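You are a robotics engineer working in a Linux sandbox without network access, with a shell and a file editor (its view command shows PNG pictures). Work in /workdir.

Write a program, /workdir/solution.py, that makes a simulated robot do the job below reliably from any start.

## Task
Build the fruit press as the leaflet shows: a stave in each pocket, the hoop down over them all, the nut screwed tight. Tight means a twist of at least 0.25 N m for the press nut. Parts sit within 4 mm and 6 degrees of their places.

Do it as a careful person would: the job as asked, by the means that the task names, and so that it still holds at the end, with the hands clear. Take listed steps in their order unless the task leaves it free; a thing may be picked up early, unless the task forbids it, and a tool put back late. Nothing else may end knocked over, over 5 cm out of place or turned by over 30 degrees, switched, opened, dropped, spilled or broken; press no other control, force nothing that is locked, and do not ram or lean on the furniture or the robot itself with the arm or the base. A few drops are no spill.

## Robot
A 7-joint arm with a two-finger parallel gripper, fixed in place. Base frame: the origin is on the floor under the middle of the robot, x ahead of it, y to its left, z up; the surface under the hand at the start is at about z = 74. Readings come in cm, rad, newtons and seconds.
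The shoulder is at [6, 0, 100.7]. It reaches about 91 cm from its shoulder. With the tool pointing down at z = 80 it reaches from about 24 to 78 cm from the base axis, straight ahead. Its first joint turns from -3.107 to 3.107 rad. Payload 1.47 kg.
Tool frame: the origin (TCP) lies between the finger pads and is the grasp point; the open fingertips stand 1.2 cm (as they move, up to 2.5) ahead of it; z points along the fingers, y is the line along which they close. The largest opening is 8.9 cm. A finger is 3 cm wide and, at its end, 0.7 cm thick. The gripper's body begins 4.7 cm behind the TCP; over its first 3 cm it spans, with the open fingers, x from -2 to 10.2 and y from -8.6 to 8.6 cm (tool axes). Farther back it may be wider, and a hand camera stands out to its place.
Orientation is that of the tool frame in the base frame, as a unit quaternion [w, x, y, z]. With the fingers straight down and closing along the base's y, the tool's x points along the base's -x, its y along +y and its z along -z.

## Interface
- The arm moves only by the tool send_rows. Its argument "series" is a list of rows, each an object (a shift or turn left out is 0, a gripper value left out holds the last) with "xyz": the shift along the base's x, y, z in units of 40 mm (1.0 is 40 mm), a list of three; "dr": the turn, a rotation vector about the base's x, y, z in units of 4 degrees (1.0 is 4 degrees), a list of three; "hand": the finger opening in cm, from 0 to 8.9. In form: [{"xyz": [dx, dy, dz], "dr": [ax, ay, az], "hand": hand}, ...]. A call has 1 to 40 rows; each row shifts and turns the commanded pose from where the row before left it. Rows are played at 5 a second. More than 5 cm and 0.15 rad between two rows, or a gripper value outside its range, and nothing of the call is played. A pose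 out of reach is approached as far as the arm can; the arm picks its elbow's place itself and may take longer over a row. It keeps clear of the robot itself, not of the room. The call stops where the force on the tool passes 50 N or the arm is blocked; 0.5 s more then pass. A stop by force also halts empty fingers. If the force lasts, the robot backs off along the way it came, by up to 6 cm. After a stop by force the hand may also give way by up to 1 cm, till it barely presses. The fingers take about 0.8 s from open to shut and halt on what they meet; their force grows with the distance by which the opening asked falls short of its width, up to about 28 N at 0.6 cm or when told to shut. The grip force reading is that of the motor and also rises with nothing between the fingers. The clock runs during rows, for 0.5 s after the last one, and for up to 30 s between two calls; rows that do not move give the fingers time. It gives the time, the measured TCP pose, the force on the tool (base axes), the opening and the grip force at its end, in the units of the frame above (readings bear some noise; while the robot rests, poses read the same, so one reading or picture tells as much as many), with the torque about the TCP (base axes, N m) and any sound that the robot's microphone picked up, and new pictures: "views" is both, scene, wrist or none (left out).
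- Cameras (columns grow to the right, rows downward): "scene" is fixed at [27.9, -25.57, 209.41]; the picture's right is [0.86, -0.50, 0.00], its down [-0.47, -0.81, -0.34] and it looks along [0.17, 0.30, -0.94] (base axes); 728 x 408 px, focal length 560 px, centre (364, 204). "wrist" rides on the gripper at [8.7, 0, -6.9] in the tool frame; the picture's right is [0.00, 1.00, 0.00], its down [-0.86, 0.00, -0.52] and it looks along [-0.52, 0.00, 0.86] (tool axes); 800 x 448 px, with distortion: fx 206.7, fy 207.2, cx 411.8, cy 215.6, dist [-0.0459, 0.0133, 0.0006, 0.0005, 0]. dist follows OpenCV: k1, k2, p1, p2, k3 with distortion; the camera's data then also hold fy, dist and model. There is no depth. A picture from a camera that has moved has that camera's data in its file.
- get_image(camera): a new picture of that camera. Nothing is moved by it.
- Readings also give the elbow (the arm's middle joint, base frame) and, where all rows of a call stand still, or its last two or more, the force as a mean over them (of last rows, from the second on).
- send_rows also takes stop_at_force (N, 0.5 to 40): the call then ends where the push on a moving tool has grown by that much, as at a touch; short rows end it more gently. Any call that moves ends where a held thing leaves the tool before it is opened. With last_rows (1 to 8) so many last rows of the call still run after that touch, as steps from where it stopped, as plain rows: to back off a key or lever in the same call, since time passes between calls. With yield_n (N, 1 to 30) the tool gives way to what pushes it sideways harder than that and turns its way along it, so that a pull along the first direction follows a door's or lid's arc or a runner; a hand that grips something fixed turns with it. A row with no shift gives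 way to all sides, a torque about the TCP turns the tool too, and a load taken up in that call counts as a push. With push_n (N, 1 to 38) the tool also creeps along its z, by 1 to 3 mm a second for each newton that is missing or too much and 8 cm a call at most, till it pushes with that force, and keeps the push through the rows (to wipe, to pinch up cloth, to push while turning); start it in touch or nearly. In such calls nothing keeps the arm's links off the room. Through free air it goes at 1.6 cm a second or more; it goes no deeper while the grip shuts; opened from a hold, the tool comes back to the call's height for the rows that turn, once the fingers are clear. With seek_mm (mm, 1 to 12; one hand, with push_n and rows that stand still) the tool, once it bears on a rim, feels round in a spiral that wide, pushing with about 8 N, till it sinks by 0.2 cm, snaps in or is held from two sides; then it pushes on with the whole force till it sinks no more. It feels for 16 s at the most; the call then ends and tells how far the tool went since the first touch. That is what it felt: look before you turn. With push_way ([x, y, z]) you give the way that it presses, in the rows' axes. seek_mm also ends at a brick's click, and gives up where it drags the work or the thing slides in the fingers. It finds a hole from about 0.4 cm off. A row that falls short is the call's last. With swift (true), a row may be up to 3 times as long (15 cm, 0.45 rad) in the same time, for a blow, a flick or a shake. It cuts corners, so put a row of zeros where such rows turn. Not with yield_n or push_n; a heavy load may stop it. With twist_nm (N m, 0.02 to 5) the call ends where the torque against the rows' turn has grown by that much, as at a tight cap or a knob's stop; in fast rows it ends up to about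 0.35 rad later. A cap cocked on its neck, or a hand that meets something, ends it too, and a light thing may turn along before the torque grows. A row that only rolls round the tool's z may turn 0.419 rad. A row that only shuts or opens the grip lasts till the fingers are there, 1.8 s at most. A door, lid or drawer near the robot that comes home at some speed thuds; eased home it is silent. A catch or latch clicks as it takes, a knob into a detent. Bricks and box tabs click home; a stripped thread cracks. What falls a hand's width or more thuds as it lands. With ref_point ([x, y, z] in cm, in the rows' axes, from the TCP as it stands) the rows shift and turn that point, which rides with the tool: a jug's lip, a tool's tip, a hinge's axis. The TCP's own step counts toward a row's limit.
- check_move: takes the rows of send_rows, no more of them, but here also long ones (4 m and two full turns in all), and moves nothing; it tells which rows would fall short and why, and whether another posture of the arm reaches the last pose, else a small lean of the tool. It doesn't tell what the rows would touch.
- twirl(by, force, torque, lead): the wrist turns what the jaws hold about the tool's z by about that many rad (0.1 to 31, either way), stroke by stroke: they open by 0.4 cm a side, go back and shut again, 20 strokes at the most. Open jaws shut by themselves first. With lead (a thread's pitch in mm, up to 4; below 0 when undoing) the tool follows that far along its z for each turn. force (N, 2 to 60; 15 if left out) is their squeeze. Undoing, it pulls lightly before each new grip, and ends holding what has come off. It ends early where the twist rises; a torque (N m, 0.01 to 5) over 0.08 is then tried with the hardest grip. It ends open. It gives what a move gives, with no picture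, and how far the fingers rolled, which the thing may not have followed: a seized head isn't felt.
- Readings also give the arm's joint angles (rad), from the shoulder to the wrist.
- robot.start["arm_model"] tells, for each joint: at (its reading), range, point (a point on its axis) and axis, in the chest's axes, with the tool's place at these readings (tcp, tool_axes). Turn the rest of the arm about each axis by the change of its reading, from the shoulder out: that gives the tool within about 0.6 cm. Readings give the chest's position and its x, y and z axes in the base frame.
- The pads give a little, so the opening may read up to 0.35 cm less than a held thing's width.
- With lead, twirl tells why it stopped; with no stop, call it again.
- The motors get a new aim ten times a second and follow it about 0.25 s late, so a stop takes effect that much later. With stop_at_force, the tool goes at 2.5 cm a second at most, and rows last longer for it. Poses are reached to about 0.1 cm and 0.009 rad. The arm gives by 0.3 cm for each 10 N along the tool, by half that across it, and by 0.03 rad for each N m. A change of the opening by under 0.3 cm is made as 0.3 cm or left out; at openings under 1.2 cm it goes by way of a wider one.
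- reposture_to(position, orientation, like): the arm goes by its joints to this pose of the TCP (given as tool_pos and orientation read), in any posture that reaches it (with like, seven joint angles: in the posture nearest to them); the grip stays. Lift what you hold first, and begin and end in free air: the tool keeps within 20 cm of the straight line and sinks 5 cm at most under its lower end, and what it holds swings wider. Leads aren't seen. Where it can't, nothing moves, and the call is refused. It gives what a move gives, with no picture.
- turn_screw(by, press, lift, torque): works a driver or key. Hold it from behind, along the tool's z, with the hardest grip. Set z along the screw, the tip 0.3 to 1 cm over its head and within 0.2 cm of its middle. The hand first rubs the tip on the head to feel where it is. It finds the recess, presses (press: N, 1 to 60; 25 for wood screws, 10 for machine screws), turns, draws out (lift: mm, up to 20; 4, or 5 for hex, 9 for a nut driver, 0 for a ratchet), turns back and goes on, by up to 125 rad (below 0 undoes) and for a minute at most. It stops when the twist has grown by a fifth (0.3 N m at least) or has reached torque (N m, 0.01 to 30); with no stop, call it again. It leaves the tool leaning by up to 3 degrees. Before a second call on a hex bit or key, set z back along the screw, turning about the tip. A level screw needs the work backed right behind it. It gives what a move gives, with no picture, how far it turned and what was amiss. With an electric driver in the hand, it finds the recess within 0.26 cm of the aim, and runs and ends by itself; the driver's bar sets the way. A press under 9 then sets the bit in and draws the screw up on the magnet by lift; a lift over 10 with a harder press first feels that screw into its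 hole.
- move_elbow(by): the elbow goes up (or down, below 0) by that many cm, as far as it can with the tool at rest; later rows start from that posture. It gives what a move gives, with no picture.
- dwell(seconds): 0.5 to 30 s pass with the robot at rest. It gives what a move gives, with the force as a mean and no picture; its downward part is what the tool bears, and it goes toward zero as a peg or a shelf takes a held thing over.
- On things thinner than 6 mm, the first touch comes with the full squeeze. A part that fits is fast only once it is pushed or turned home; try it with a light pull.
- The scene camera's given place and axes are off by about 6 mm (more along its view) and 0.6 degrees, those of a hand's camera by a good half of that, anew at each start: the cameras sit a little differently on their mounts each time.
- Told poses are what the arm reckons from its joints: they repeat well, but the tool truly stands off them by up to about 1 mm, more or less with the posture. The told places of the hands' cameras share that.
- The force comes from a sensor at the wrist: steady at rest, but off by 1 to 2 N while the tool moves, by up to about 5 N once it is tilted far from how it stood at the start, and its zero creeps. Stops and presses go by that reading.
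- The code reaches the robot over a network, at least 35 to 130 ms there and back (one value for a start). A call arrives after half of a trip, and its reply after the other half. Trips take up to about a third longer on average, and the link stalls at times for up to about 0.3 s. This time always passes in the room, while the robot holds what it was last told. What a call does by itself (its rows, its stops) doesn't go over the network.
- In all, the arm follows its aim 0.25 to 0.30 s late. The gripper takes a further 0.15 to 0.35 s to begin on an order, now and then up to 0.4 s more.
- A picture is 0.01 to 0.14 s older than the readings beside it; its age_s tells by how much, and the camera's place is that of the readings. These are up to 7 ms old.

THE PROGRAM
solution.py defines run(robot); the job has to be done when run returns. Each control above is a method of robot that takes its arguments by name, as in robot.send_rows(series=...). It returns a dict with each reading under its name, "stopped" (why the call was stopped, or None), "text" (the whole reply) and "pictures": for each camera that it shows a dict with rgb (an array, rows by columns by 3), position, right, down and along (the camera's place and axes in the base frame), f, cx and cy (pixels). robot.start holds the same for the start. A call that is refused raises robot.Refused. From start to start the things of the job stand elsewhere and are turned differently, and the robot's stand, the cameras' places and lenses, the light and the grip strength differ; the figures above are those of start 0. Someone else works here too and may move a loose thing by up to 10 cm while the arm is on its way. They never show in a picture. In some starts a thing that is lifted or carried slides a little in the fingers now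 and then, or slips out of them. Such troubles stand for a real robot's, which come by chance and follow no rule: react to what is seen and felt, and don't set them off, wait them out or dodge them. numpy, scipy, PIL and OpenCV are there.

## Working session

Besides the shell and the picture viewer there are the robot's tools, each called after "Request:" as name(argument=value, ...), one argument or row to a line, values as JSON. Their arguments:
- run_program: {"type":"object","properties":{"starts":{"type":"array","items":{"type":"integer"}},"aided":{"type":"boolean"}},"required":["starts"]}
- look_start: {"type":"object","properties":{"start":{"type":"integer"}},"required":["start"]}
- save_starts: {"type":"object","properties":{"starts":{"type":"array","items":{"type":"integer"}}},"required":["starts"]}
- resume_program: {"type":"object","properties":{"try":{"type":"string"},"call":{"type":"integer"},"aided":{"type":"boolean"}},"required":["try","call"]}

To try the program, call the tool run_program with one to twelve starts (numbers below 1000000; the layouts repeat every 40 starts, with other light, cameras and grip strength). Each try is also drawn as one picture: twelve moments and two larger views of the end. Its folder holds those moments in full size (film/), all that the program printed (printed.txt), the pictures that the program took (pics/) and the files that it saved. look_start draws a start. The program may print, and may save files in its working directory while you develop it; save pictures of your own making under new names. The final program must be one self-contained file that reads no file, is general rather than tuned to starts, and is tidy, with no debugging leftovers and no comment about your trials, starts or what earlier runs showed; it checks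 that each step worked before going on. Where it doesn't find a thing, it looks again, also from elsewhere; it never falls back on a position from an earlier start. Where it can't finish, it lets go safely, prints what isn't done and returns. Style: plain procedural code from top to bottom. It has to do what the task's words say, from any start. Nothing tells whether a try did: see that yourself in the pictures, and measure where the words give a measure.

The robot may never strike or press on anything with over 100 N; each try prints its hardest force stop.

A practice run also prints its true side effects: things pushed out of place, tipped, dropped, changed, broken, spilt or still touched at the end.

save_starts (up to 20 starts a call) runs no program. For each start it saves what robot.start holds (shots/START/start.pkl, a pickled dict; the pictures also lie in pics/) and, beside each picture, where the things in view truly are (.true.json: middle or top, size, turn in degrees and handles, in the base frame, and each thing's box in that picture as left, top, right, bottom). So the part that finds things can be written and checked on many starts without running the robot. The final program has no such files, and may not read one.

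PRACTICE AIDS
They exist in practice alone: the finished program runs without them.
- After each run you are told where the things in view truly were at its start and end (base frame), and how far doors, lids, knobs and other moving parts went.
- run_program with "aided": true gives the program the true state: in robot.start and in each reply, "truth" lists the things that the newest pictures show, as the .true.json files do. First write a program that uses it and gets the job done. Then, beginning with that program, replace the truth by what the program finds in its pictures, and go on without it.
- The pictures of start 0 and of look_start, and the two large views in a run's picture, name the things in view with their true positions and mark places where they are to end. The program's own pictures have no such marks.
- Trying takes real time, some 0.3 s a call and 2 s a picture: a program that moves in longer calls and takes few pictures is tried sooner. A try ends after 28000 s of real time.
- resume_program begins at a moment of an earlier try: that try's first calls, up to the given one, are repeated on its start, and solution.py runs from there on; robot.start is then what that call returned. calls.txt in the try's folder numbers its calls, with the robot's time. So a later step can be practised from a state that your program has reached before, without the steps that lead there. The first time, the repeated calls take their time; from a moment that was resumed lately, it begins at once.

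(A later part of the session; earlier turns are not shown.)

```bash
cd /workdir; cat src/c_vision.py src/d_arm.py
```

```text
# ---------------------------------------------------------------- seeing

def project(camera, points):
    """Pixels (columns, rows) of points; what is behind the camera lands outside the picture."""
    local = apply(inverse(camera).astype(points.dtype), points)
    depth = np.maximum(local[..., 2], 0.01)
    x, y = np.clip(local[..., 0] / depth, -3, 3), np.clip(local[..., 1] / depth, -3, 3)
    k1, k2, p1, p2 = eye.dist[:4]
    r2 = x * x + y * y
    scale = 1 + r2 * (k1 + k2 * r2) + 2 * p1 * y + 2 * p2 * x
    return np.stack([eye.f * (x * scale + p2 * r2) + eye.cx, eye.fy * (y * scale + p1 * r2) + eye.cy], -1)


def sample(image, pixels):
    pixels = pixels.astype(np.float32, copy=False)
    return cv2.remap(image, pixels, None, cv2.INTER_LINEAR)


def edge_field(image, blur):
    """Direction of the edge at each pixel as a doubled angle, of length near 1 on a clear edge."""
    gx, gy = cv2.Scharr(image, -1, 1, 0) / 32, cv2.Scharr(image, -1, 0, 1) / 32
    tensor = np.dstack([(gx * gx - gy * gy).sum(2), 2 * (gx * gy).sum(2), (gx * gx + gy * gy).sum(2)])
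    tensor = cv2.GaussianBlur(tensor, (0, 0), blur)
    return tensor[..., :2] / (tensor[..., 2:] + 4 * np.percentile(tensor[..., 2], 30) + 6)


def make_view(rgb, tool, opening):
    image = cv2.GaussianBlur(rgb.astype(np.float32), (0, 0), 0.7)
    return Bag(image=image, tool=tool, hand=hand_solids(opening), held=None,
               fine=edge_field(image, 0.7), coarse=edge_field(image, 1.6))


def facing(kind, viewer):
    """The edges and outlines that a part turns toward a viewer (all in the part's frame)."""
    edges = [kind.edges]
    for solid in kind.solids:
        if solid.round and np.hypot(*viewer[:2]) > solid.outer + 1 and solid.high - solid.low > 0.7:
            for side in (1, -1):
                angle = azimuth(viewer) + side * np.arccos(solid.outer / np.hypot(*viewer[:2]))
                foot = solid.outer * heading(angle)
                edges.append(line(foot + UP * solid.low, foot + UP * solid.high))
    edges = np.vstack(edges)
    return edges[~blocked(kind.solids, edges[:, :3], viewer)]


def in_sight(kind, points, view, others):
    """Which points of a part lie in the picture, hidden neither by the hand nor by other things."""
    camera = view.tool @ eye.mount
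    pixels = project(camera, points)
    seen = (pixels > 6).all(1) & (pixels < eye.size - (6, 65)).all(1)
    screens = [(view.hand, view.tool)] + [(other.kind.solids, other.pose) for other in others]
    if view.held and view.held.kind.solids is not kind.solids:
        screens.append((view.held.kind.solids, view.tool @ view.held.pose))
    for solids, place in screens:
        back = inverse(place)
        seen &= ~blocked(solids, apply(back, points), apply(back, camera[:3, 3]))
    return seen


def outline(kind, frame, view, others):
    """Those of a part's edges that a view shows, in the base frame."""
    edges = carried(frame, facing(kind, apply(inverse(frame), (view.tool @ eye.mount)[:3, 3])))
    return edges[in_sight(kind, edges[:, :3], view, others)]


def traced(camera, edges):
    """Pixels of the edge points and the edges' normals in the picture."""
    pixels = project(camera, edges[:, :3])
    along = project(camera, edges[:, :3] + 0.02 * edges[:, 3:]) - pixels
    along /= np.linalg.norm(along, axis=1, keepdims=True) + 1e-9
    return pixels, np.c_[-along[:, 1], along[:, 0]]


def doubled(normals):
    return np.c_[normals[:, 0] ** 2 - normals[:, 1] ** 2, 2 * normals[:, 0] * normals[:, 1]].astype(np.float32)


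def edge_offsets(image, pixels, normals, reach):
    """How far along its normal the nearest clear edge lies from each pixel, and how clear it is."""
    steps = np.arange(-2 * round(reach) - 3, 2 * round(reach) + 4) / 2
    spots = pixels[:, None] + steps[:, None] * normals[:, None]
    along = np.c_[normals[:, 1], -normals[:, 0]][:, None]
    profile = sum(sample(image, spots + k * along) for k in (-1.2, 0, 1.2)) / 3
    slope = np.linalg.norm(profile[:, 2:] - profile[:, :-2], axis=2)
    before, at, after = slope[:, :-2], slope[:, 1:-1], slope[:, 2:]
    steps = steps[2:-2]
    merit = ((at >= before) & (at > after)) * at / (at + 15) * np.exp(-(steps / reach) ** 2)
    best = np.arange(len(pixels)), merit.argmax(1)
    before, at, after = before[best], at[best], after[best]
    fraction = np.clip(0.5 * (after - before) / (2 * at - before - after + 1e-6), -0.5, 0.5)
    return steps[best[1]] + fraction / 2, (merit[best] > 0) * at ** 2 / (at ** 2 + 36)


def agreement(kind, frame, views, others=()):
    """From 0 to 1: how well the pictures show the part's edges at this pose."""
    marks = []
    for view in views:
        edges = outline(kind, frame, view, others)
        if len(edges):
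            pixels, normals = traced(view.tool @ eye.mount, edges)
            marks.append((sample(view.fine, pixels[None])[0] * doubled(normals)).sum(1))
    return sum(m.sum() for m in marks) / (sum(len(m) for m in marks) + 5)


def likeness(kind, frame, views, others):
    """Up to 1: whether a part at this pose has its own colour in the pictures, and sharper edges than a shadow."""
    points, sharpness, colours = apply(frame, kind.skin[::7]), [[0.0]], [np.ones((1, 3))]
    for view in views:
        camera, edges = view.tool @ eye.mount, outline(kind, frame, view, others)
        if len(edges):
            sharpness.append(edge_offsets(view.image, *traced(camera, edges), 1.5)[1])
            colours.append(sample(view.image, project(camera, points)[None])[0][in_sight(kind, points, view, others)])
    tints = -np.diff(np.log(np.vstack(colours) + 8))
    coloured = np.mean(np.linalg.norm(tints - kind.colour[:2], axis=1) < kind.colour[2])
    return min(1, np.concatenate(sharpness).mean() / 0.82) ** 2 * min(1, 0.5 + coloured)


def woodenness(kind, frame, views, others):
    """About 1 where the pictures are yellower inside a board's outline than outside it, down to 0.6 where they are not."""
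    steps = [[0.0]]
    for view in views:
        edges = outline(kind, frame, view, others)
        edges = edges[edges[:, 2] < BOARD + 1]
        if len(edges):
            spots = edges[:, :3] + np.multiply.outer((0.5, -0.9), np.cross(UP, edges[:, 3:]))
            inside, outside = np.log(sample(view.image, project(view.tool @ eye.mount, spots)) + 8) @ (0.5, 0.5, -1)
            steps.append(inside - outside > 0.1)
    return 0.6 + 0.5 * np.concatenate(steps).mean()


def fit(kind, start, views, doubt, others=(), reaches=(4, 3, 2, 2, 1.5, 1.5), about=None, mount_doubt=None):
    """Move a pose until the part's edges lie on those in the pictures.

    doubt: how far off the start may be (three cm, three rad) in the frame `about`, by default the
    base's axes at the part's middle. With mount_doubt the camera's place on the hand is fitted too.
    """
    about = pose(apply(start, kind.middle)) if about is None else about
    pivot, axes = about[:3, 3], about[:3, :3]
    frame, total = start, np.zeros(12)
    prior = np.diag(1 / np.r_[doubt, np.full(6, 1e-6) if mount_doubt is None else mount_doubt] ** 2)
    for reach in reaches:
        normal, pull = prior.copy(), -prior @ total
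        for view in views:
            camera = view.tool @ eye.mount
            edges = outline(kind, frame, view, others)
            if len(edges) < 4:
                continue
            points = edges[:, :3]
            pixels, normals = traced(camera, edges)
            offset, clear = edge_offsets(view.image, pixels, normals, reach)
            gain = ((project(camera, points + 0.01 * np.eye(3)[:, None]) - pixels) * normals).sum(2).T / 0.01
            rows = np.c_[gain @ axes, np.cross(points - pivot, gain) @ axes,
                         -gain @ camera[:3, :3], -np.cross(points - camera[:3, 3], gain) @ camera[:3, :3]]
            weight = clear / (1 + (offset / (0.45 * reach)) ** 2)
            normal += rows.T @ (weight[:, None] * rows)
            pull += rows.T @ (weight * offset)
        step = np.linalg.solve(normal, pull)
        total += step
        frame = pose(pivot + axes @ step[:3], rot(axes @ step[3:6])) @ pose(-pivot) @ frame
        pivot = pivot + axes @ step[:3]
        if mount_doubt is not None:
            eye.mount = eye.mount @ pose(step[6:9], rot(step[9:]))
    return frame, agreement(kind, frame, views, others)


def lattice(count, step):
    steps = (np.arange(count) - (count - 1) / 2) * step
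    return np.stack(np.meshgrid(steps, steps, 0), -1).reshape(-1, 3)


def scan(kind, rests, views, centre, radius, heights=None):
    """Poses of a part near a place, the likeliest first. The rests are its poses over the origin; given heights, it is laid on them."""
    patches, size = lattice(4, 7 * 0.35), 28 * 0.35
    square = (patches[:, None] + lattice(7, 0.35)).reshape(-1, 3).astype(np.float32)
    tiles = [tile for tile in lattice(np.ceil(2 * radius / size), size) if np.linalg.norm(tile) < radius + size / 4]
    feet = kind.skin[np.random.default_rng(0).permutation(len(kind.skin))[:200]]
    found = []
    for tile, rest in product(tiles, rests):
        frame, grid = shifted(rest, tile + centre * (1, 1, 0)), square.copy()
        if heights is not None:
            points = apply(frame, feet).astype(np.float32)[:, None]
            grid[:, 2] = (heights[cells(points + square)] - points[..., 2]).max(0)
        total, weight = np.zeros(len(grid)), 5
        for view in views:
            camera = view.tool @ eye.mount
            edges = facing(kind, apply(inverse(frame), camera[:3, 3]))
            edges = carried(frame, edges[np.linspace(0, len(edges) - 1, min(48, len(edges))).astype(int)])
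            field = sample(view.coarse, project(camera, edges[:, None, :3].astype(np.float32) + grid))
            wanted = doubled(traced(camera, (edges[:, None] + np.c_[patches, 0 * patches]).reshape(-1, 6))[1])
            total += (field.reshape(len(wanted), -1, 2) @ wanted[..., None]).reshape(len(edges), -1).sum(0)
            weight += len(edges)
        found.append((total.max() / weight, shifted(frame, grid[total.argmax()])))
    return [frame for _, frame in sorted(found, key=lambda entry: -entry[0])]

# ---------------------------------------------------------------- moving

def note(reply):
    w, x, y, z = reply["orientation"]
    arm.tool = pose(reply["tool_pos"], Rotation.from_quat([x, y, z, w]).as_matrix())
    arm.opening = reply["gripper_width"]
    arm.force = np.array(reply["force"])
    arm.torque = np.array(reply["wrist_torque"])
    arm.joints = reply["joint angles"]
    arm.stopped = reply["stopped"]


def call(control, **arguments):
    try:
        note(getattr(arm.robot, control)(**arguments))
    except arm.robot.Refused as refusal:
        raise Trouble(str(refusal)) from None


def reach_of(point):
    return np.hypot(*(point - arm.shoulder)[:2])


def bearing(point):
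    return azimuth(point - arm.shoulder)


def afield(reach, angle, height):
    """The place at a reach and a bearing from the shoulder."""
    return arm.shoulder * (1, 1, 0) + reach * heading(angle) + UP * height


def attitude(angle, pitch=0.0):
    """Fingers down with the camera's side toward the angle, then swung toward that side by the pitch."""
    side = heading(angle)
    return np.c_[side, np.cross(-UP, side), -UP] @ rot((0, pitch, 0))


def lean_and_roll(tool):
    """The turn that tips the tool out of the vertical, and the camera's side measured from the arm's bearing."""
    axis = np.cross(-UP, tool[:3, 2])
    sine = np.linalg.norm(axis) + 1e-9
    lean = axis / sine * np.arctan2(sine, -tool[2, 2])
    return lean, wrap(azimuth(rot(-lean) @ tool[:3, 0]) - bearing(tool[:3, 3]))


def strain(tools):
    """How awkward each of these tool poses is for the arm; infinite where it cannot take it."""
    side, fingers, out = tools[:, :3, 0], tools[:, :3, 2], tools[:, :3, 3] - arm.shoulder
    along = (out * fingers).sum(1)
    stretch = np.hypot(np.sqrt(np.maximum((out ** 2).sum(1) - along ** 2, 0)) - 7.6, along - 24.7)
    lean = np.arccos(np.clip(-fingers[:, 2], -1, 1))
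    level_side = side + fingers * (side[:, 2] / (1.001 - fingers[:, 2]))[:, None]
    roll = abs(wrap(azimuth(level_side.T) - azimuth(out.T)))
    overhang = np.maximum(np.hypot(*(out - 24.7 * fingers).T[:2]) - np.maximum(np.hypot(*out.T[:2]), 48), 0)
    cost = lean ** 2 + 0.1 * roll ** 2 + 0.12 * overhang + 2 * np.maximum(-side[:, 2], 0) + 0.3 * np.maximum(stretch - 61.5, 0)
    return np.where((stretch > 21) & (stretch < 63.9) & (roll + 0.5 * lean < 2.6) & (lean < 1.25) & (overhang < 12), cost, np.inf)


def between(start, goal, step, arc=False):
    """Poses along the way to a goal, straight or in an arc round the robot; the wrist never rolls through its stop."""
    (lean, roll), (last_lean, last_roll) = lean_and_roll(start), lean_and_roll(goal)
    first, last = start[:3, 3], goal[:3, 3]
    sweep = bearing(last) - bearing(first)
    swing = last_roll - roll + sweep
    length = np.linalg.norm(last - first) + arc * abs(sweep) * 0.45 * max(reach_of(first), reach_of(last))
    count = int(max(length / step, np.hypot(swing, np.linalg.norm(last_lean - lean)) / 0.1)) + 1
    poses = []
    for share in np.arange(1, count + 1) / count:
        place = first + share * (last - first)
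        if arc:
            reach = reach_of(first) + share * (reach_of(last) - reach_of(first))
            place = afield(reach, bearing(first) + share * sweep, place[2])
        poses.append(pose(place, rot(lean + share * (last_lean - lean)) @ attitude(bearing(first) + roll + share * swing)))
    return poses


def play(poses, hand=None, **options):
    """Send the tool through the poses. True where a stop that was asked for ended the move."""
    rows = [{"xyz": ((other[:3, 3] - one[:3, 3]) / 4).tolist(), "dr": (np.degrees(turn_of(other @ inverse(one))) / 4).tolist()}
            for one, other in zip([arm.aim] + poses, poses)]
    if hand is not None:
        rows[0]["hand"] = float(hand)
    for first in range(0, len(rows), 40):
        call("send_rows", series=rows[first:first + 40], **options)
        astray = apart(arm.tool, poses[first:first + 40][-1]) > 1.0
        if arm.stopped or astray:
            break
    if arm.stopped or astray or "push_n" in options:
        arm.aim, arm.readings = arm.tool, 0
    elif np.linalg.norm(arm.force) < 6:
        # The commanded pose is not told, so it is estimated as a running mean of the readings.
        arm.readings = min(arm.readings + 1, 4)
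        arm.aim = pose(poses[-1][:3, 3] + (arm.tool - poses[-1])[:3, 3] / arm.readings,
                       rot(turn_of(arm.tool @ inverse(poses[-1])) / arm.readings) @ poses[-1][:3, :3])
    else:
        arm.aim = poses[-1]
    if arm.held and (arm.opening < arm.held.width - 0.6 or "left the tool" in (arm.stopped or "")):
        arm.held = None
        raise Trouble("it slipped out of the fingers")
    if not options and (arm.stopped or astray):
        raise Trouble(arm.stopped or "the arm fell short")
    return bool(arm.stopped)


def go(*goals, step=2.5, hand=None):
    poses = [arm.aim]
    for goal in goals:
        poses += between(poses[-1], goal, step) + [goal]
    play(poses[1:] + poses[-1:], hand)


def feel(goal, force=5, step=0.25):
    """Go slowly toward a goal. True where something is touched on the way."""
    return play(between(arm.aim, goal, step) + [goal], stop_at_force=force)


def settle(goal, point=np.zeros(3), within=0.07):
    """Correct the pose until a point of the tool frame is where the goal wants it."""
    for _ in range(3):
        if np.linalg.norm(apply(arm.tool, point) - apply(goal, point)) < within:
            return
        go(goal)


def set_hand(opening):
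    play([arm.aim], opening)


def terrain(margin=0.0, without=()):
    """A map of the heights of all known things, in quarter centimetres, widened by a margin."""
    heights = np.full((880, 880), TABLE, np.float32)
    for name, thing in things.items():
        if name not in without:
            points = apply(thing.pose, thing.kind.skin)
            np.maximum.at(heights, cells(points), points[:, 2].astype(np.float32))
    size = 2 * round(4 * margin) + 1
    return cv2.dilate(heights, cv2.getStructuringElement(cv2.MORPH_ELLIPSE, (size, size)))


def dip(heights, frame, points):
    """How far the points of a frame dip below the heights."""
    points = apply(frame, points)
    return (heights[cells(points)] - points[:, 2]).max()


@lru_cache(maxsize=20)
def hand_skin(*openings):
    """Points all over the hand at these openings."""
    return np.vstack([skin_of(hand_solids(opening), 0.5) for opening in openings] + [skin_of(BODY, 1.0)])


def laden_skin(*openings):
    """Points all over the hand and over what it holds."""
    return np.vstack([hand_skin(*openings)] + ([apply(arm.held.pose, arm.held.kind.skin[::3])] if arm.held else []))


def reposture(tool):
    """Go by the joints to a pose, with the elbow up and the arm in one plane."""
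    x, y, z, w = Rotation.from_matrix(tool[:3, :3]).as_quat().tolist()
    like = [float(bearing(tool[:3, 3])), 0, 0, 2, 0, 1.2, -float(lean_and_roll(tool)[1])]
    call("reposture_to", position=tool[:3, 3].tolist(), orientation=[w, x, y, z], like=like)
    arm.aim, arm.readings = arm.tool, 1


def untwist():
    """Take out the twist that the upper arm gathers on its way, before a joint runs into its stop."""
    if abs(arm.joints[2]) > 0.5:
        call("move_elbow", by=10)
        arm.aim, arm.readings = arm.tool, 1
    if abs(arm.joints[2]) > (1.2 if arm.held else 0.7):
        feel(shifted(arm.aim, UP * max(0, dip(terrain(5), arm.aim, laden_skin(arm.opening)) + 5.5)), 10, 0.5)
        reposture(arm.aim)


def travel(*goals, hand=None):
    """Go by way of the goals, rising over what is known to be in the way. A part is carried low."""
    with suppress(Trouble):
        untwist()
    poses = [arm.aim]
    for goal in goals:
        wide = abs(bearing(goal[:3, 3]) - bearing(poses[-1][:3, 3])) > (1.6 if arm.held else 0.8)
        poses += between(poses[-1], goal, 2.0 if arm.held else 3.0, arc=wide)
    points = laden_skin(arm.opening, hand or arm.opening)
    heights = terrain(1.5)
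    heights = heights + 0.9 if arm.held else np.maximum(heights + 2.5, TABLE + 9)
    given = np.array([each[2, 3] for each in poses])
    levels = given + [dip(heights, each, points) for each in poses]
    levels = np.maximum(levels, np.maximum(np.r_[levels[1:], 0], np.r_[0, levels[:-1]]))
    kept = [0, -1] if arm.held else slice(None)
    levels[kept] = np.maximum(levels, given)[kept]
    index = np.arange(len(poses))
    levels = (levels - 2.5 * abs(index[:, None] - index)).max(1)
    raised = [shifted(each, UP * lift) for each, lift in zip(poses, levels - given)]
    rise = between(arm.aim, raised[0], 2.0) + raised[:1]
    if hand is not None:
        play(rise)
        rise = raised[:1]
    play(rise + raised + between(raised[-1], poses[-1], 2.0) + poses[-1:] * 2, hand)


def snap():
    view = make_view(arm.robot.get_image(camera="wrist")["pictures"]["wrist"]["rgb"], arm.tool, arm.opening)
    view.held = arm.held
    return view


def viewpoint(target, distance, turn, pitch):
    """The tool's pose for a picture of a place. The camera's side is turned from the arm's bearing; the tool leans as far as it must."""
    outward, heights, points = heading(bearing(target)), terrain(1.5), laden_skin(8.9)
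    for lean in sorted(np.arange(-0.9, 1.2, 0.06), key=abs):
        axes = rot(np.cross(outward, UP) * lean) @ attitude(azimuth(outward) + turn, pitch)
        tool = pose(target - axes @ apply(eye.mount, UP * distance), axes)
        tool = shifted(tool, UP * max(0, dip(heights, tool, points) + 2.5))
        if strain(tool[None])[0] < np.inf:
            return tool
    raise Trouble("a place is out of sight")


def look(target, distance, turn=0.0, pitch=0.0):
    travel(viewpoint(target, distance, turn, pitch), hand=8.9 if arm.opening < 8 and not arm.held else None)
    return snap()
```

```bash
cd /workdir; cat src/e_find.py
```

```text
# ---------------------------------------------------------------- finding things

LEVEL = (0.5, 0.5, 0.01, 0.001, 0.001, 0.1)      # doubt about a thing that stands flat
PROPPED = (0.5, 0.5, 0.01, 0.005, 0.005, 0.1)    # doubt about a thing that leans at a known height
LOOSE = (0.5, 0.5, 0.5, 0.3, 0.3, 0.3)           # doubt about a thing that may lie any way


def middle_of(kind, frame):
    return apply(frame, kind.middle)


def around(frame, without=None):
    """The known things that might hide something at this pose."""
    return [thing for name, thing in things.items()
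            if name != without and thing.kind not in (TRAY, RACK, CLUTTER) and apart(thing.pose, frame) < 18]


def resting(kind, axes, level):
    """A part's pose in a given attitude with its middle over the origin, lying on a level."""
    points = apply(axes, kind.skin)
    return shifted(axes, -middle_of(kind, axes) * (1, 1, 0) + UP * (level + 0.05 - points[:, 2].min()))


def squared(frame):
    """The nearest attitude that has one of its axes upright."""
    axis = frame[:3, abs(frame[2, :3]).argmax()]
    turn = np.cross(axis * np.sign(axis[2]), UP)
    return pose(axes=rot(turn / np.sinc(np.arccos(min(abs(axis[2]), 1)) / np.pi)) @ frame[:3, :3])


def angle_between(one, other):
    return np.linalg.norm(turn_of(one @ inverse(other)))


def refine(name, kind, guess, views, ground):
    """Fit a pose to pictures and judge it. A part cannot sink into the ground, and is likelier to lie flat on it than not."""
    others = around(guess, name)
    if kind in (PAN, TRAY, RACK):
        frame, mark = fit(kind, guess, views, LEVEL, others)
        return frame, mark * (1 if kind is PAN else woodenness(kind, frame, views, others))
    free, mark = fit(kind, guess, views, LOOSE, others)
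    frame, middle, sunk = free, middle_of(kind, free), dip(ground, free, kind.skin)
    if sunk > 0:
        frame, mark = fit(kind, shifted(free, UP * sunk), views, PROPPED, others, reaches=(3, 2, 1.5, 1.5))
    for level in (TABLE, BOARD):
        flat = shifted(resting(kind, squared(free), level), middle * (1, 1, 0))
        if angle_between(flat, free) < 0.5 and abs(middle_of(kind, flat)[2] - middle[2]) < 0.8:
            flat, flat_mark = fit(kind, flat, views, LEVEL, others, reaches=(4, 3, 2, 1.5, 1.5))
            if flat_mark > 0.93 * mark and abs(dip(ground, flat, kind.skin)) < 0.3:
                frame, mark = flat, flat_mark
    return frame, mark * likeness(kind, frame, views, others)


def inset(place):
    """How far a place lies inside the outline around both boards, where there is surely table."""
    boards = np.vstack([apply(things[board].pose, things[board].kind.edges[:, :3]) for board in ("rack", "tray")])
    return cv2.pointPolygonTest(cv2.convexHull(boards[:, :2].astype(np.float32)), place[:2].tolist(), True)


def plausible(name, kind, frame, heights):
    """Whether a thing at this pose would be on the table, neither inside other things nor hanging in the air."""
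    points, middle = apply(frame, kind.skin[::7]), middle_of(kind, frame)
    depths = heights[cells(points)] - points[:, 2]
    if kind in (PAN, TRAY, RACK):
        return kind is PAN or np.mean(depths > -0.3) < 0.1
    taken = any(np.linalg.norm(middle_of(other.kind, other.pose) - middle) < 0.9 for other in around(frame, name) if other.kind is kind)
    return not taken and inset(middle) > -8 and np.mean(depths > 0.3) < 0.75 and depths.max() > -0.9


def sightings(name, kind, views, place, radius, hints=(), fallen=False):
    """Distinct poses near a place at which the pictures show a thing, the best first, each with its mark as a share of a clear one.

    The hints are poses to try first. With `fallen`, all attitudes are tried where the usual ones do not show it clearly.
    """
    heights = terrain(0.25, without=[name])
    ground = cv2.erode(terrain(without=set(things) - {"rack", "tray"}), np.ones((3, 3)))
    fits = [(pose(place), 0)] + [refine(name, kind, hint, views, ground) for hint in hints]
    if kind in (PAN, TRAY, RACK):
        searches = [([shifted(rest, UP * TABLE) for rest in kind.rests], None, 12)]
    else:
        searches = [([resting(kind, rest, level) for rest in kind.rests for level in (TABLE, BOARD)], None, 30 if fallen else 12)]
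        if fallen:
            searches.append(([resting(kind, fall, BOARD) for fall in kind.falls], terrain(without=[name]), 40))
    for rests, support, most in searches:
        if max(mark for _, mark in fits) > kind.clear:
            break
        tried = []
        for guess in scan(kind, rests, views, place, radius, support):
            middle = middle_of(kind, guess)
            fresh = len(tried) < most and sum(np.linalg.norm(middle - other) < 2.5 for other in tried) < most / 3
            if fresh and plausible(name, kind, guess, heights):
                tried.append(middle)
                frame, mark = refine(name, kind, guess, views, ground)
                fits.append((frame, mark * plausible(name, kind, frame, heights)))
    distinct = []
    for frame, mark in sorted(fits, key=lambda entry: -entry[1]):
        if all(np.linalg.norm(middle_of(kind, frame) - middle_of(kind, other)) > 3 for other, _ in distinct):
            distinct.append((frame, mark / kind.clear))
    return distinct


def locate(*arguments, **options):
    return sightings(*arguments, **options)[0]


def glance(place, distance):
    """Two pictures of a stretch of the table."""
    return [look(place - 12 * heading(bearing(place)), distance, pitch=0.55), look(place, distance, pitch=0.3)]


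def close_looks(name, kind, frame):
    """Two pictures of a part from close by, from sides where little is in the way."""
    middle, points = middle_of(kind, frame), apply(frame, kind.skin[::7])
    distance, pitch = 21 if kind is HOOP else 18, np.clip((reach_of(middle) - 55) / 45, 0.1, 0.65)
    sides = []
    for rank, side in enumerate([(-0.4, pitch + 0.5), (0, pitch), (0.3, 1.0), (1.5, 0.1), (-1.5, 0.1), (0, -0.2)]):
        with suppress(Trouble):
            view = Bag(tool=viewpoint(middle, distance, *side), hand=[], held=None)
            sides.append((0.15 * (rank > 1) + 0.001 * rank - in_sight(kind, points, view, around(frame, name)).mean(), side))
    return [look(middle, distance, *side) for _, side in sorted(sides)[:2]]


def inspect(name, kind, guess, least=0.7):
    """Look at a thing from close by and note its exact pose. False where it is not there."""
    things[name] = thing = Bag(kind=kind, pose=guess, fitted=False, views=[])
    middle = middle_of(kind, guess)
    if kind in (TRAY, RACK):
        thing.views = glance(middle, 31)
        thing.pose, share = locate(name, kind, thing.views, guess[:3, 3], 9)
    else:
        thing.views = close_looks(name, kind, guess)
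        thing.pose, share = locate(name, kind, thing.views, middle, 4, [guess], fallen=True)
    if share < least:
        del things[name]
    return name in things


def find(name, kind, near, views=None, radius=14):
    """Look for a thing near a place, then all over the table; at first only a clear sight of it will do."""
    things.pop(name, None)
    near = np.array([*near[:2], BOARD])
    sweep = [afield(reach, angle, BOARD) for reach in (45, 70) for angle in np.arange(-1.5, 1.6, 0.5)]
    sweep = sorted((place for place in sweep if kind in (TRAY, RACK) or inset(place) > -18), key=lambda place: np.linalg.norm(place - near))
    for least in (0.85, 0.6):
        for place in [near] + sweep:
            fallen = least < 0.7 or np.linalg.norm(place - near) < 20
            found = sightings(name, kind, views or glance(place, 27 if place is near else 42), place, radius, fallen=fallen)
            if any(share > bar and inspect(name, kind, guess, least) for (guess, share), bar in zip(found, (0.55, 0.7, 0.8))):
                return
            views, radius = None, 20
    raise Missing(f"the {name} is nowhere to be seen")


def face_spout(frame, views):
    """Of the ten turns that fit the pan's pockets, the one that puts the red spout at its -y."""
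    spots = np.array([(x, y, 2.4) for x in (-0.3, 0, 0.3) for y in (-9.5, -9.8)])
    redness = []
    for turn in spins(10):
        colours = []
        for view in views:
            camera = view.tool @ eye.mount
            seen = ~blocked([ring(0, 8.9, 2.8, 4.7)], spots, apply(inverse(frame @ turn), camera[:3, 3]))
            colours.append(sample(view.image, project(camera, apply(frame @ turn, spots))[None])[0][seen])
        colours = np.vstack(colours + [np.ones(3)])
        redness.append(np.median(colours[:, 0] / (colours.sum(1) + 10)))
    return frame @ spins(10)[np.argmax(redness)]


def fit_mount(guess, views):
    """Fit the pan's pose and the camera's place on the hand together, starting from several places around the told one."""
    fits = []
    for x, y in np.ndindex(5, 5):
        eye.mount = shifted(eye.told_mount, (0.45 * (x - 2), 0.45 * (y - 2), 0))
        frame, _ = fit(PAN, guess, views[-1:], (1, 1, 0.3, 0.001, 0.001, 0.2), reaches=(10, 8, 6, 4, 3, 2))
        frame, mark = fit(PAN, levelled(frame, TABLE), views, (1, 1, 0.02, 0.001, 0.001, 0.1), reaches=(8, 6, 4, 3, 3, 2, 2, 2),
                          mount_doubt=(0.4, 0.4, 0.4, 0.006, 0.006, 0.006))
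        fits.append((mark, frame, eye.mount))
    _, frame, eye.mount = max(fits, key=lambda entry: entry[0])
    return fit(PAN, levelled(frame, TABLE), views, (1, 1, 0.02, 0.001, 0.001, 0.1), reaches=(3, 2, 2, 1.5, 1.5, 1.5),
               mount_doubt=(0.4, 0.4, 0.4, 0.006, 0.006, 0.006))[0]


def calibrate(guess):
    """Look at the pan from all sides to learn its pose and the camera's place. False where the pictures disagree."""
    things["pan"] = pan = Bag(kind=PAN, pose=guess, fitted=False)
    target = guess[:3, 3] + 4 * UP
    pan.views = [look(target, distance, turn, pitch) for distance, turn, pitch in
                 ((24, -2.2, 0), (24, -1.57, -0.4), (24, 0, 0.54), (24, 1.57, -0.4), (24, 2.0, 0), (30, 0, 0.54))]
    frame = levelled(fit_mount(guess, pan.views), TABLE)
    pan.pose = face_spout(frame, pan.views)
    marks = [agreement(PAN, frame, [view]) for view in pan.views]
    return min(marks) > 0.8 * max(*marks, PAN.clear)


def find_pan():
    for angle in (0, 0.7, -0.7, 1.4, -1.4) * 2:
        place = afield(52, angle, TABLE)
        view = look(place, 42, pitch=0.75)
        guess, share = locate("pan", PAN, [view], place, 38)
        if share > 0.55 and calibrate(guess):
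            return view
        eye.mount = eye.told_mount
    raise Missing("the pan is nowhere to be seen")


def survey():
    """Find the pan, the two boards and the parts on and beside them."""
    things.clear()
    views = [find_pan(), things["pan"].views[-1]]
    centre = things["pan"].pose[:3, 3]
    find("rack", RACK, centre, views, 45)
    rack = things["rack"]
    for name, (x, y) in zip(STAVES, SOCKETS):
        things[name] = Bag(kind=STAVE, pose=rack.pose @ pose((x, y, BOARD - TABLE)), fitted=False, views=rack.views)
    things["clutter"] = Bag(kind=CLUTTER, pose=rack.pose, fitted=False)
    find("tray", TRAY, centre, views, 45)
    tray = things["tray"]
    for name, kind in PARTS.items():
        guess, share = locate(name, kind, tray.views, tray.pose[:3, 3], 24)
        if share < 0.55:
            find(name, kind, tray.pose[:3, 3])
        else:
            things[name] = Bag(kind=kind, pose=guess, fitted=False, views=[])


def wake(robot):
    """Take in the start's readings and bring the arm into a plain posture, high over the table."""
    start, camera = robot.start, robot.start["pictures"]["wrist"]
    arm.robot, arm.held, arm.readings, arm.failed_grips = robot, None, 1, []
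    arm.shoulder = np.add(start["chest position"], np.dot(start["arm_model"]["point"][0], start["chest axes"]))
    note(start)
    arm.aim = arm.tool
    eye.f, eye.fy, eye.cx, eye.cy = (float(camera[key]) for key in ("f", "fy", "cx", "cy"))
    eye.dist, eye.size = [float(value) for value in camera["dist"]], np.array(camera["rgb"].shape[1::-1])
    axes = Rotation.from_matrix(np.c_[camera["right"], camera["down"], camera["along"]]).as_matrix()
    eye.mount = eye.told_mount = inverse(arm.tool) @ pose(camera["position"], axes)
    play([shifted(arm.aim, UP * lift) for lift in np.linspace(0, max(0, TABLE + 36 - arm.tool[2, 3]), 6)])
    angle = float(np.clip(bearing(arm.tool[:3, 3]), -0.6, 0.6))
    reposture(pose(afield(38, angle, TABLE + 36), attitude(angle)))
```

```bash
cd /workdir; sed -n 1,290p src/f_handle.py
```

```text
# ---------------------------------------------------------------- taking a part

def easiest(grip, goals):
    """The goals for a part in this grip that the arm can reach and rise from, the easiest first."""
    tools = np.reshape(goals, (-1, 4, 4)) @ grip.tool
    costs = strain(tools) + strain(pose(7 * UP) @ tools)
    return [goals[index] for index in np.argsort(costs) if costs[index] < np.inf]


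def has_room(heights, tool, width):
    """Whether the hand, from a little open to shut on a part of this width, keeps above the heights."""
    return dip(heights, tool, hand_skin(width, min(width + 1.6, 8.9))) < -0.04


def free_spots(kind, near, heights):
    """Flat places on and between the boards with room to set a part down and take it afresh, the nearest first."""
    footprint = skin_of([ring(0, max(np.hypot(*kind.skin.T[:2]).max() + 0.7, 3), 0, 0.1)], 0.5)
    places = [afield(reach, angle, 0) for reach in np.arange(36, 71, 1.5) for angle in np.arange(-1.8, 1.8, 0.03)]
    spots = []
    for place in sorted(places, key=lambda place: np.linalg.norm(place - near)):
        if inset(place) > 3 and all(np.hypot(*(place - spot)[:2]) > 4 for spot in spots):
            under = heights[cells(footprint + place)]
            if np.ptp(under) < 0.3 and under.max() < BOARD + 0.3:
                spots.append(place + UP * under.max())
    return spots[:14]


def handy_grips(kind, place, heights):
    """The grips for which arm and hand have room at a part's pose, the best first, each with the frame that it counts from."""
    choices = [(place @ twin, grip) for twin in [np.eye(4)] + kind.twins for grip in kind.grips]
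    tools = np.array([frame @ grip.tool for frame, grip in choices])
    costs = (strain(tools) + strain(tools @ pose(-7 * UP))) / 2 + [grip.cost for _, grip in choices]
    costs += sum(1.0 / (1 + np.linalg.norm(tools - failed, axis=(1, 2))) for failed in arm.failed_grips)
    for index in np.argsort(costs)[:np.isfinite(costs).sum()]:
        if has_room(heights, tools[index], choices[index][1].width):
            yield choices[index]


def set_down_goals(kind, grip, attitude_there, spots, heights):
    """Poses at the spots, in one attitude but any turn, at which the hand can let go of a part."""
    rest = resting(kind, attitude_there, 0)
    goals = easiest(grip, [pose(spot) @ turn @ rest for spot in spots for turn in spins(12)])
    return [goal for goal in goals[:60] if has_room(heights, goal @ grip.tool, grip.width)]


def plan_to_stand(kind, place, spots, heights):
    """A grip and a free spot to stand a part upright. A squat part may be let go leaning, as it rights itself."""
    for frame, grip in handy_grips(kind, place, heights):
        ease = np.clip(grip.pitch, -0.35, 0.35) if kind in (NUT, SPACER) and abs(grip.pitch) > 0.8 else 0
        if grip.tool[2, 2] < 0.1 and abs(grip.tool[2, 1]) < 0.1:
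            for goal in set_down_goals(kind, grip, pose(axes=rot(-ease * grip.tool[:3, 1])), spots, heights):
                return frame, grip, goal, False


def plan(name, seat):
    """Choose a grip and where to take the part: to its seat if it can, else upright to a free spot, else to where it can be stood up.

    Returns the part's pose as the grip counts it, the grip, the goal, and whether that is the seat; None where no grip will do.
    """
    kind, place, heights = things[name].kind, things[name].pose, terrain(0.25, without=[name])
    for frame, grip in handy_grips(kind, place, heights):
        if grip.seats:
            for goal in easiest(grip, [things["pan"].pose @ seat @ turn for turn in kind.alike]):
                return frame, grip, goal, True
    spots = free_spots(kind, place[:3, 3], heights)
    choice = plan_to_stand(kind, place, spots, heights)
    if choice:
        return choice
    for frame, grip in islice(handy_grips(kind, place, heights), 5):
        goals = set_down_goals(kind, grip, squared(frame), spots, heights)
        for goal in sorted(goals, key=lambda goal: goal[:3, 2] @ heading(bearing(goal[:3, 3])))[:8]:
            choice = choice or (frame, grip, goal, False)
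            if plan_to_stand(kind, goal, spots, heights):
                return frame, grip, goal, False
    return choice


def grasp(name, frame, grip):
    """Shut the fingers on a thing, after a last look at it."""
    thing = things[name]
    travel(frame @ grip.tool @ pose(-7 * UP), hand=min(grip.width + 1.6, 8.9))
    view, others = snap(), around(frame, name)
    if angle_between(frame, squared(frame)) < 0.01:
        frame, _ = fit(thing.kind, frame, [view], (*LEVEL[:5], 0.004), others, reaches=(5, 4, 3, 2, 1.5))
    else:
        frame, _ = fit(thing.kind, frame, thing.views + [view], LOOSE, others, reaches=(3, 2, 1.5, 1.5))
    if agreement(thing.kind, frame, [view], others) < 0.5 * thing.kind.clear:
        raise Trouble("it is no longer where it was")
    thing.pose, tool = frame, frame @ grip.tool
    arm.failed_grips.append(tool)
    go(tool @ pose(-3 * UP))
    if feel(tool, 6, 0.3) and apart(arm.tool, tool) > 0.3:
        raise Trouble("the fingers met something on the way to it")
    go(tool)
    settle(tool)
    set_hand(0)
    if abs(arm.opening - grip.width) > 0.5:
        raise Trouble("the fingers missed it")
    error = inverse(tool) @ arm.tool
    in_hand = inverse(grip.tool @ pose(error[:3, 3] * (1, 0, 1), rot(turn_of(error) * (0, 1, 0))))
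    arm.held = Bag(name=name, kind=thing.kind, pose=in_hand, first_pose=in_hand, width=arm.opening)


def take(name, frame, grip):
    """Pick a part up. One that lies under the pan's rim is first drawn out."""
    grasp(name, frame, grip)
    part = things.pop(name)
    points = apply(part.pose, part.kind.skin) - things["pan"].pose[:3, 3]
    distances = np.hypot(*points.T[:2])
    under = (distances < PAN_RADIUS) & (points[:, 2] < PAN_UNDERSIDE)
    if under.any():
        go(shifted(arm.aim, UP * np.clip(PAN_UNDERSIDE - 0.2 - points[under, 2].max(), 0.1, 1.2)), step=0.7)
        feel(shifted(arm.aim, (PAN_RADIUS + 0.5 - distances.min()) * heading(azimuth(points[distances.argmin()]))), 6, 0.3)
    go(shifted(arm.aim, UP * (2.2 if part.kind is STAVE else 1.2)), step=0.7)
    arm.failed_grips.pop()


def drag(name):
    """Slide a part that no grip reaches toward open ground, pressing on its top with the shut fingertips."""
    part, heights = things[name], terrain(0.25, without=[name])
    points, middle = apply(part.pose, part.kind.skin), middle_of(part.kind, part.pose)

    def crowding(shift):
        way = points[::7] + np.linspace(0.2, 1, 5)[:, None, None] * shift
        astray = max(0, 3 - inset(middle + shift)) + max(0, abs(reach_of(middle + shift) - 50) - 10)
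        return np.mean(heights[cells(way)] > way[..., 2] + 0.3) + 0.01 * astray

    shift = min((5 * heading(angle) for angle in np.linspace(0, 2 * np.pi, 72, endpoint=False)), key=crowding)
    top = points[points[:, 2] > points[:, 2].max() - 0.3]
    tools = np.array([pose(spot, (tip @ turn)[:3, :3] @ attitude(0)) @ pose(-fingertip(0) * UP) for spot in top[::len(top) // 40 + 1]
                      for tip in spins(1) + tipped(20, 8) for turn in spins(12)])
    costs = strain(tools) + strain(tools @ pose(-7 * UP)) + 0.2 * np.linalg.norm(tools[:, :3] @ (0, 0, fingertip(0), 1) - middle, axis=1)
    for tool in tools[np.argsort(costs)[:np.isfinite(costs).sum()]]:
        if all(dip(heights, shifted(tool, share * shift), hand_skin(0)) < 0 for share in (0, 0.5, 1)):
            travel(tool @ pose(-4 * UP), hand=0)
            if feel(tool @ pose(0.3 * UP), 3, 0.2):
                play(between(arm.aim, shifted(arm.aim, shift), 0.4), push_n=4, push_way=[0, 0, -1])
            part.pose, part.views = shifted(part.pose, shift), []
            return go(arm.aim @ pose(-4 * UP))
    raise Trouble("the fingers cannot reach it")


def tool_for(goal):
    return goal @ inverse(arm.held.pose)


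def held_height():
    return (arm.tool @ arm.held.pose)[2, 3]


def measure_held(view):
    """Fit how the part sits between the pads, which leave it free to slide and to swing about the closing line."""
    held = arm.held
    pads = view.tool @ pose((0, 0, fingertip(held.width) - 0.8))
    kind, doubt = held.kind, (0.3, 0.05, 0.3, 0.02, 0.05, 0.08 if held.kind is HOOP else 0.02)
    if kind is STAVE:
        kind, doubt = HELD_STAVE, (0.2, 0.03, 0.15, 0.01, 0.02, 0.003)
    start = view.tool @ held.pose
    frame, mark = fit(kind, start, [view], doubt, around(start), reaches=(5, 4, 3, 2), about=pads)
    for swing in sorted(np.arange(-12, 13) * 0.125, key=abs):
        if mark > 0.8 * kind.clear:
            break
        for x, z in np.ndindex(3, 3):
            moved = pads @ pose((0.4 * x - 0.4, 0, 0.4 * z - 0.4), rot((0, swing, 0))) @ inverse(pads) @ start
            other, other_mark = fit(kind, moved, [view], doubt, around(start), reaches=(6, 4, 3, 2, 2), about=pads)
            if other_mark > mark + 0.05 and (abs(swing) < 0.2 or other_mark > 0.7 * kind.clear):
                frame, mark = other, other_mark
    held.pose = inverse(view.tool) @ frame
    if angle_between(held.pose, held.first_pose) > 0.3:
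        raise Trouble("it has swung round in the fingers")


def let_go(spare, rise):
    """Open the fingers a little and rise clear of the part."""
    width, arm.held = arm.opening, None
    set_hand(min(width + spare, 8.9))
    with suppress(Trouble):
        go(shifted(arm.aim, rise * UP), step=1.0)


def set_down(goal, doubt=0.7):
    """Stand the held part on a free spot, feeling for the last stretch."""
    name, kind = arm.held.name, arm.held.kind
    travel(tool_for(shifted(goal, UP * (doubt + 0.8))))
    go(tool_for(shifted(goal, UP * doubt)))
    feel(tool_for(shifted(goal, -0.4 * UP)), 3, 0.1)
    things[name] = Bag(kind=kind, pose=goal if tilt_of(goal) > 0.4 else levelled(goal, goal[2, 3]), fitted=False, views=[])
    let_go(1.6, 3)


def put_aside():
    """Set the held part down on the nearest free spot, upright if that is easy, else as it hangs."""
    held, heights = arm.held, terrain(0.25)
    frame, grip = arm.tool @ held.pose, Bag(tool=inverse(held.pose), width=round(held.width, 1))
    spots = free_spots(held.kind, frame[:3, 3], heights)
    for attitude_there in [np.eye(4)] * int(tilt_of(frame) < 0.6) + [pose(axes=frame[:3, :3]), pose(axes=attitude(0)) @ held.pose]:
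        for goal in set_down_goals(held.kind, grip, attitude_there, spots, heights - 1.5):
            return set_down(goal, 3.0)
    raise Trouble("there is no room to set it down")


# ---------------------------------------------------------------- keeping track of the pan

def press():
    """The names of the pan and of all that sits in it."""
    return ["pan"] + [name for name, thing in things.items() if thing.fitted]


def move_pan(frame):
    change = levelled(frame, TABLE) @ inverse(things["pan"].pose)
    for name in press():
        things[name].pose = change @ things[name].pose


def pan_is_there(view, least=0.55):
    """Whether a picture shows the pan about where it was, with at least this share of its usual clearness. A small shift is noted."""
    pan = things["pan"].pose
    others = around(pan, "pan")
    frame, mark = fit(PAN, pan, [view], (0.1, 0.1, 0.005, 0.0005, 0.0005, 0.01), others, reaches=(5, 4, 3, 2, 1.5))
    for turn in (0, 0.2, -0.2):
        other, other_mark = fit(PAN, pan @ spin(turn), [view], LEVEL, others, reaches=(12, 9, 6, 4, 3, 2, 1.5))
        if other_mark > mark + 0.06:
            frame, mark = other, other_mark
    if mark > least * PAN.clear:
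        move_pan(frame)
    return mark > least * PAN.clear


def refind_pan():
    centre = things["pan"].pose[:3, 3]
    views = glance(centre + 4 * UP, 36)
    frame, share = locate("pan", PAN, views, centre, 16, [things["pan"].pose])
    if share < 0.55:
        raise Trouble("the pan is no longer to be seen")
    move_pan(frame)
    views = [look(frame[:3, 3] + 4 * UP, 28, turn, 0.3) for turn in (-1.5, 0, 1.5)]
    move_pan(face_spout(fit(PAN, frame, views, LEVEL, around(frame, "pan"))[0], views))


def pan_is_handy():
    """Whether upright fingers reach all the pan's pockets."""
    return 33 < reach_of(things["pan"].pose[:3, 3]) < 63.4


def fetch_pan():
    """Slide the pan by its spindle to the nearest free place where it is handy. It is too heavy to lift, so it is only eased."""
    refind_pan()
    centre, heights = things["pan"].pose[:3, 3], terrain(without=press())
    footprint = skin_of([ring(0, 9.7, 0, 0.1)], 0.7)

    def effort(place):
        crowding = np.mean(heights[cells(footprint + np.linspace(centre, place, 8)[:, None])] > TABLE + 0.5)
        return np.linalg.norm(place - centre) + 500 * crowding + max(0, 4 - inset(place))

    reach = np.clip(reach_of(centre), 36, 62.3)
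    place = min((afield(reach, bearing(centre) + angle, TABLE) for angle in np.linspace(-0.2, 0.2, 41)), key=effort)
    choice = next(handy_grips(PAN, things["pan"].pose, terrain(0.25, without=["pan"])), None)
    if not choice:
        raise Trouble("the pan cannot be brought within reach")
    grasp("pan", *choice)
    start = arm.tool
    try:
        go(shifted(arm.aim, 0.35 * UP))
        feel(shifted(arm.aim, place - centre), 25, 0.4)
    finally:
        move_pan(shifted(things["pan"].pose, (arm.tool - start)[:3, 3]))
        let_go(2.4, 5)
    refind_pan()


# ---------------------------------------------------------------- putting a part in its place

def way_round(start, end):
    """Waypoints for a stave that keep it outside the pan on its way to the end, as far as the arm's reach allows."""
    centre = things["pan"].pose[:3, 3] * (1, 1, 0)
    (first, distance), (last, radius) = ((azimuth(each[:3, 3] - centre), np.hypot(*(each[:3, 3] - centre)[:2])) for each in (start, end))
    sweep = wrap(last - first)
    sweep = np.sign(sweep) * max(0, abs(sweep) - np.arccos(min(1, radius / distance)))
    way = []
    for angle in last - np.linspace(sweep, 0, int(abs(sweep) / 0.5) + 2):
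        places = [centre + UP * end[2, 3] + length * heading(angle) for length in np.linspace(radius, 5.2, 12)]
        way.append(pose(next((place for place in places if 27 < reach_of(place) < 68.7), places[-1]), end[:3, :3]))
    return way[:-1] + [shifted(way[-1], UP * max(0, dip(terrain(1.0), way[-1], STAVE.skin) + 0.7))]


def hover(seat, above):
    """Carry the held part to a pose given from its seat, and look at how it and the pan stand."""
    for least in (0.78, 0.65, 0.55):
        if not pan_is_handy():
```

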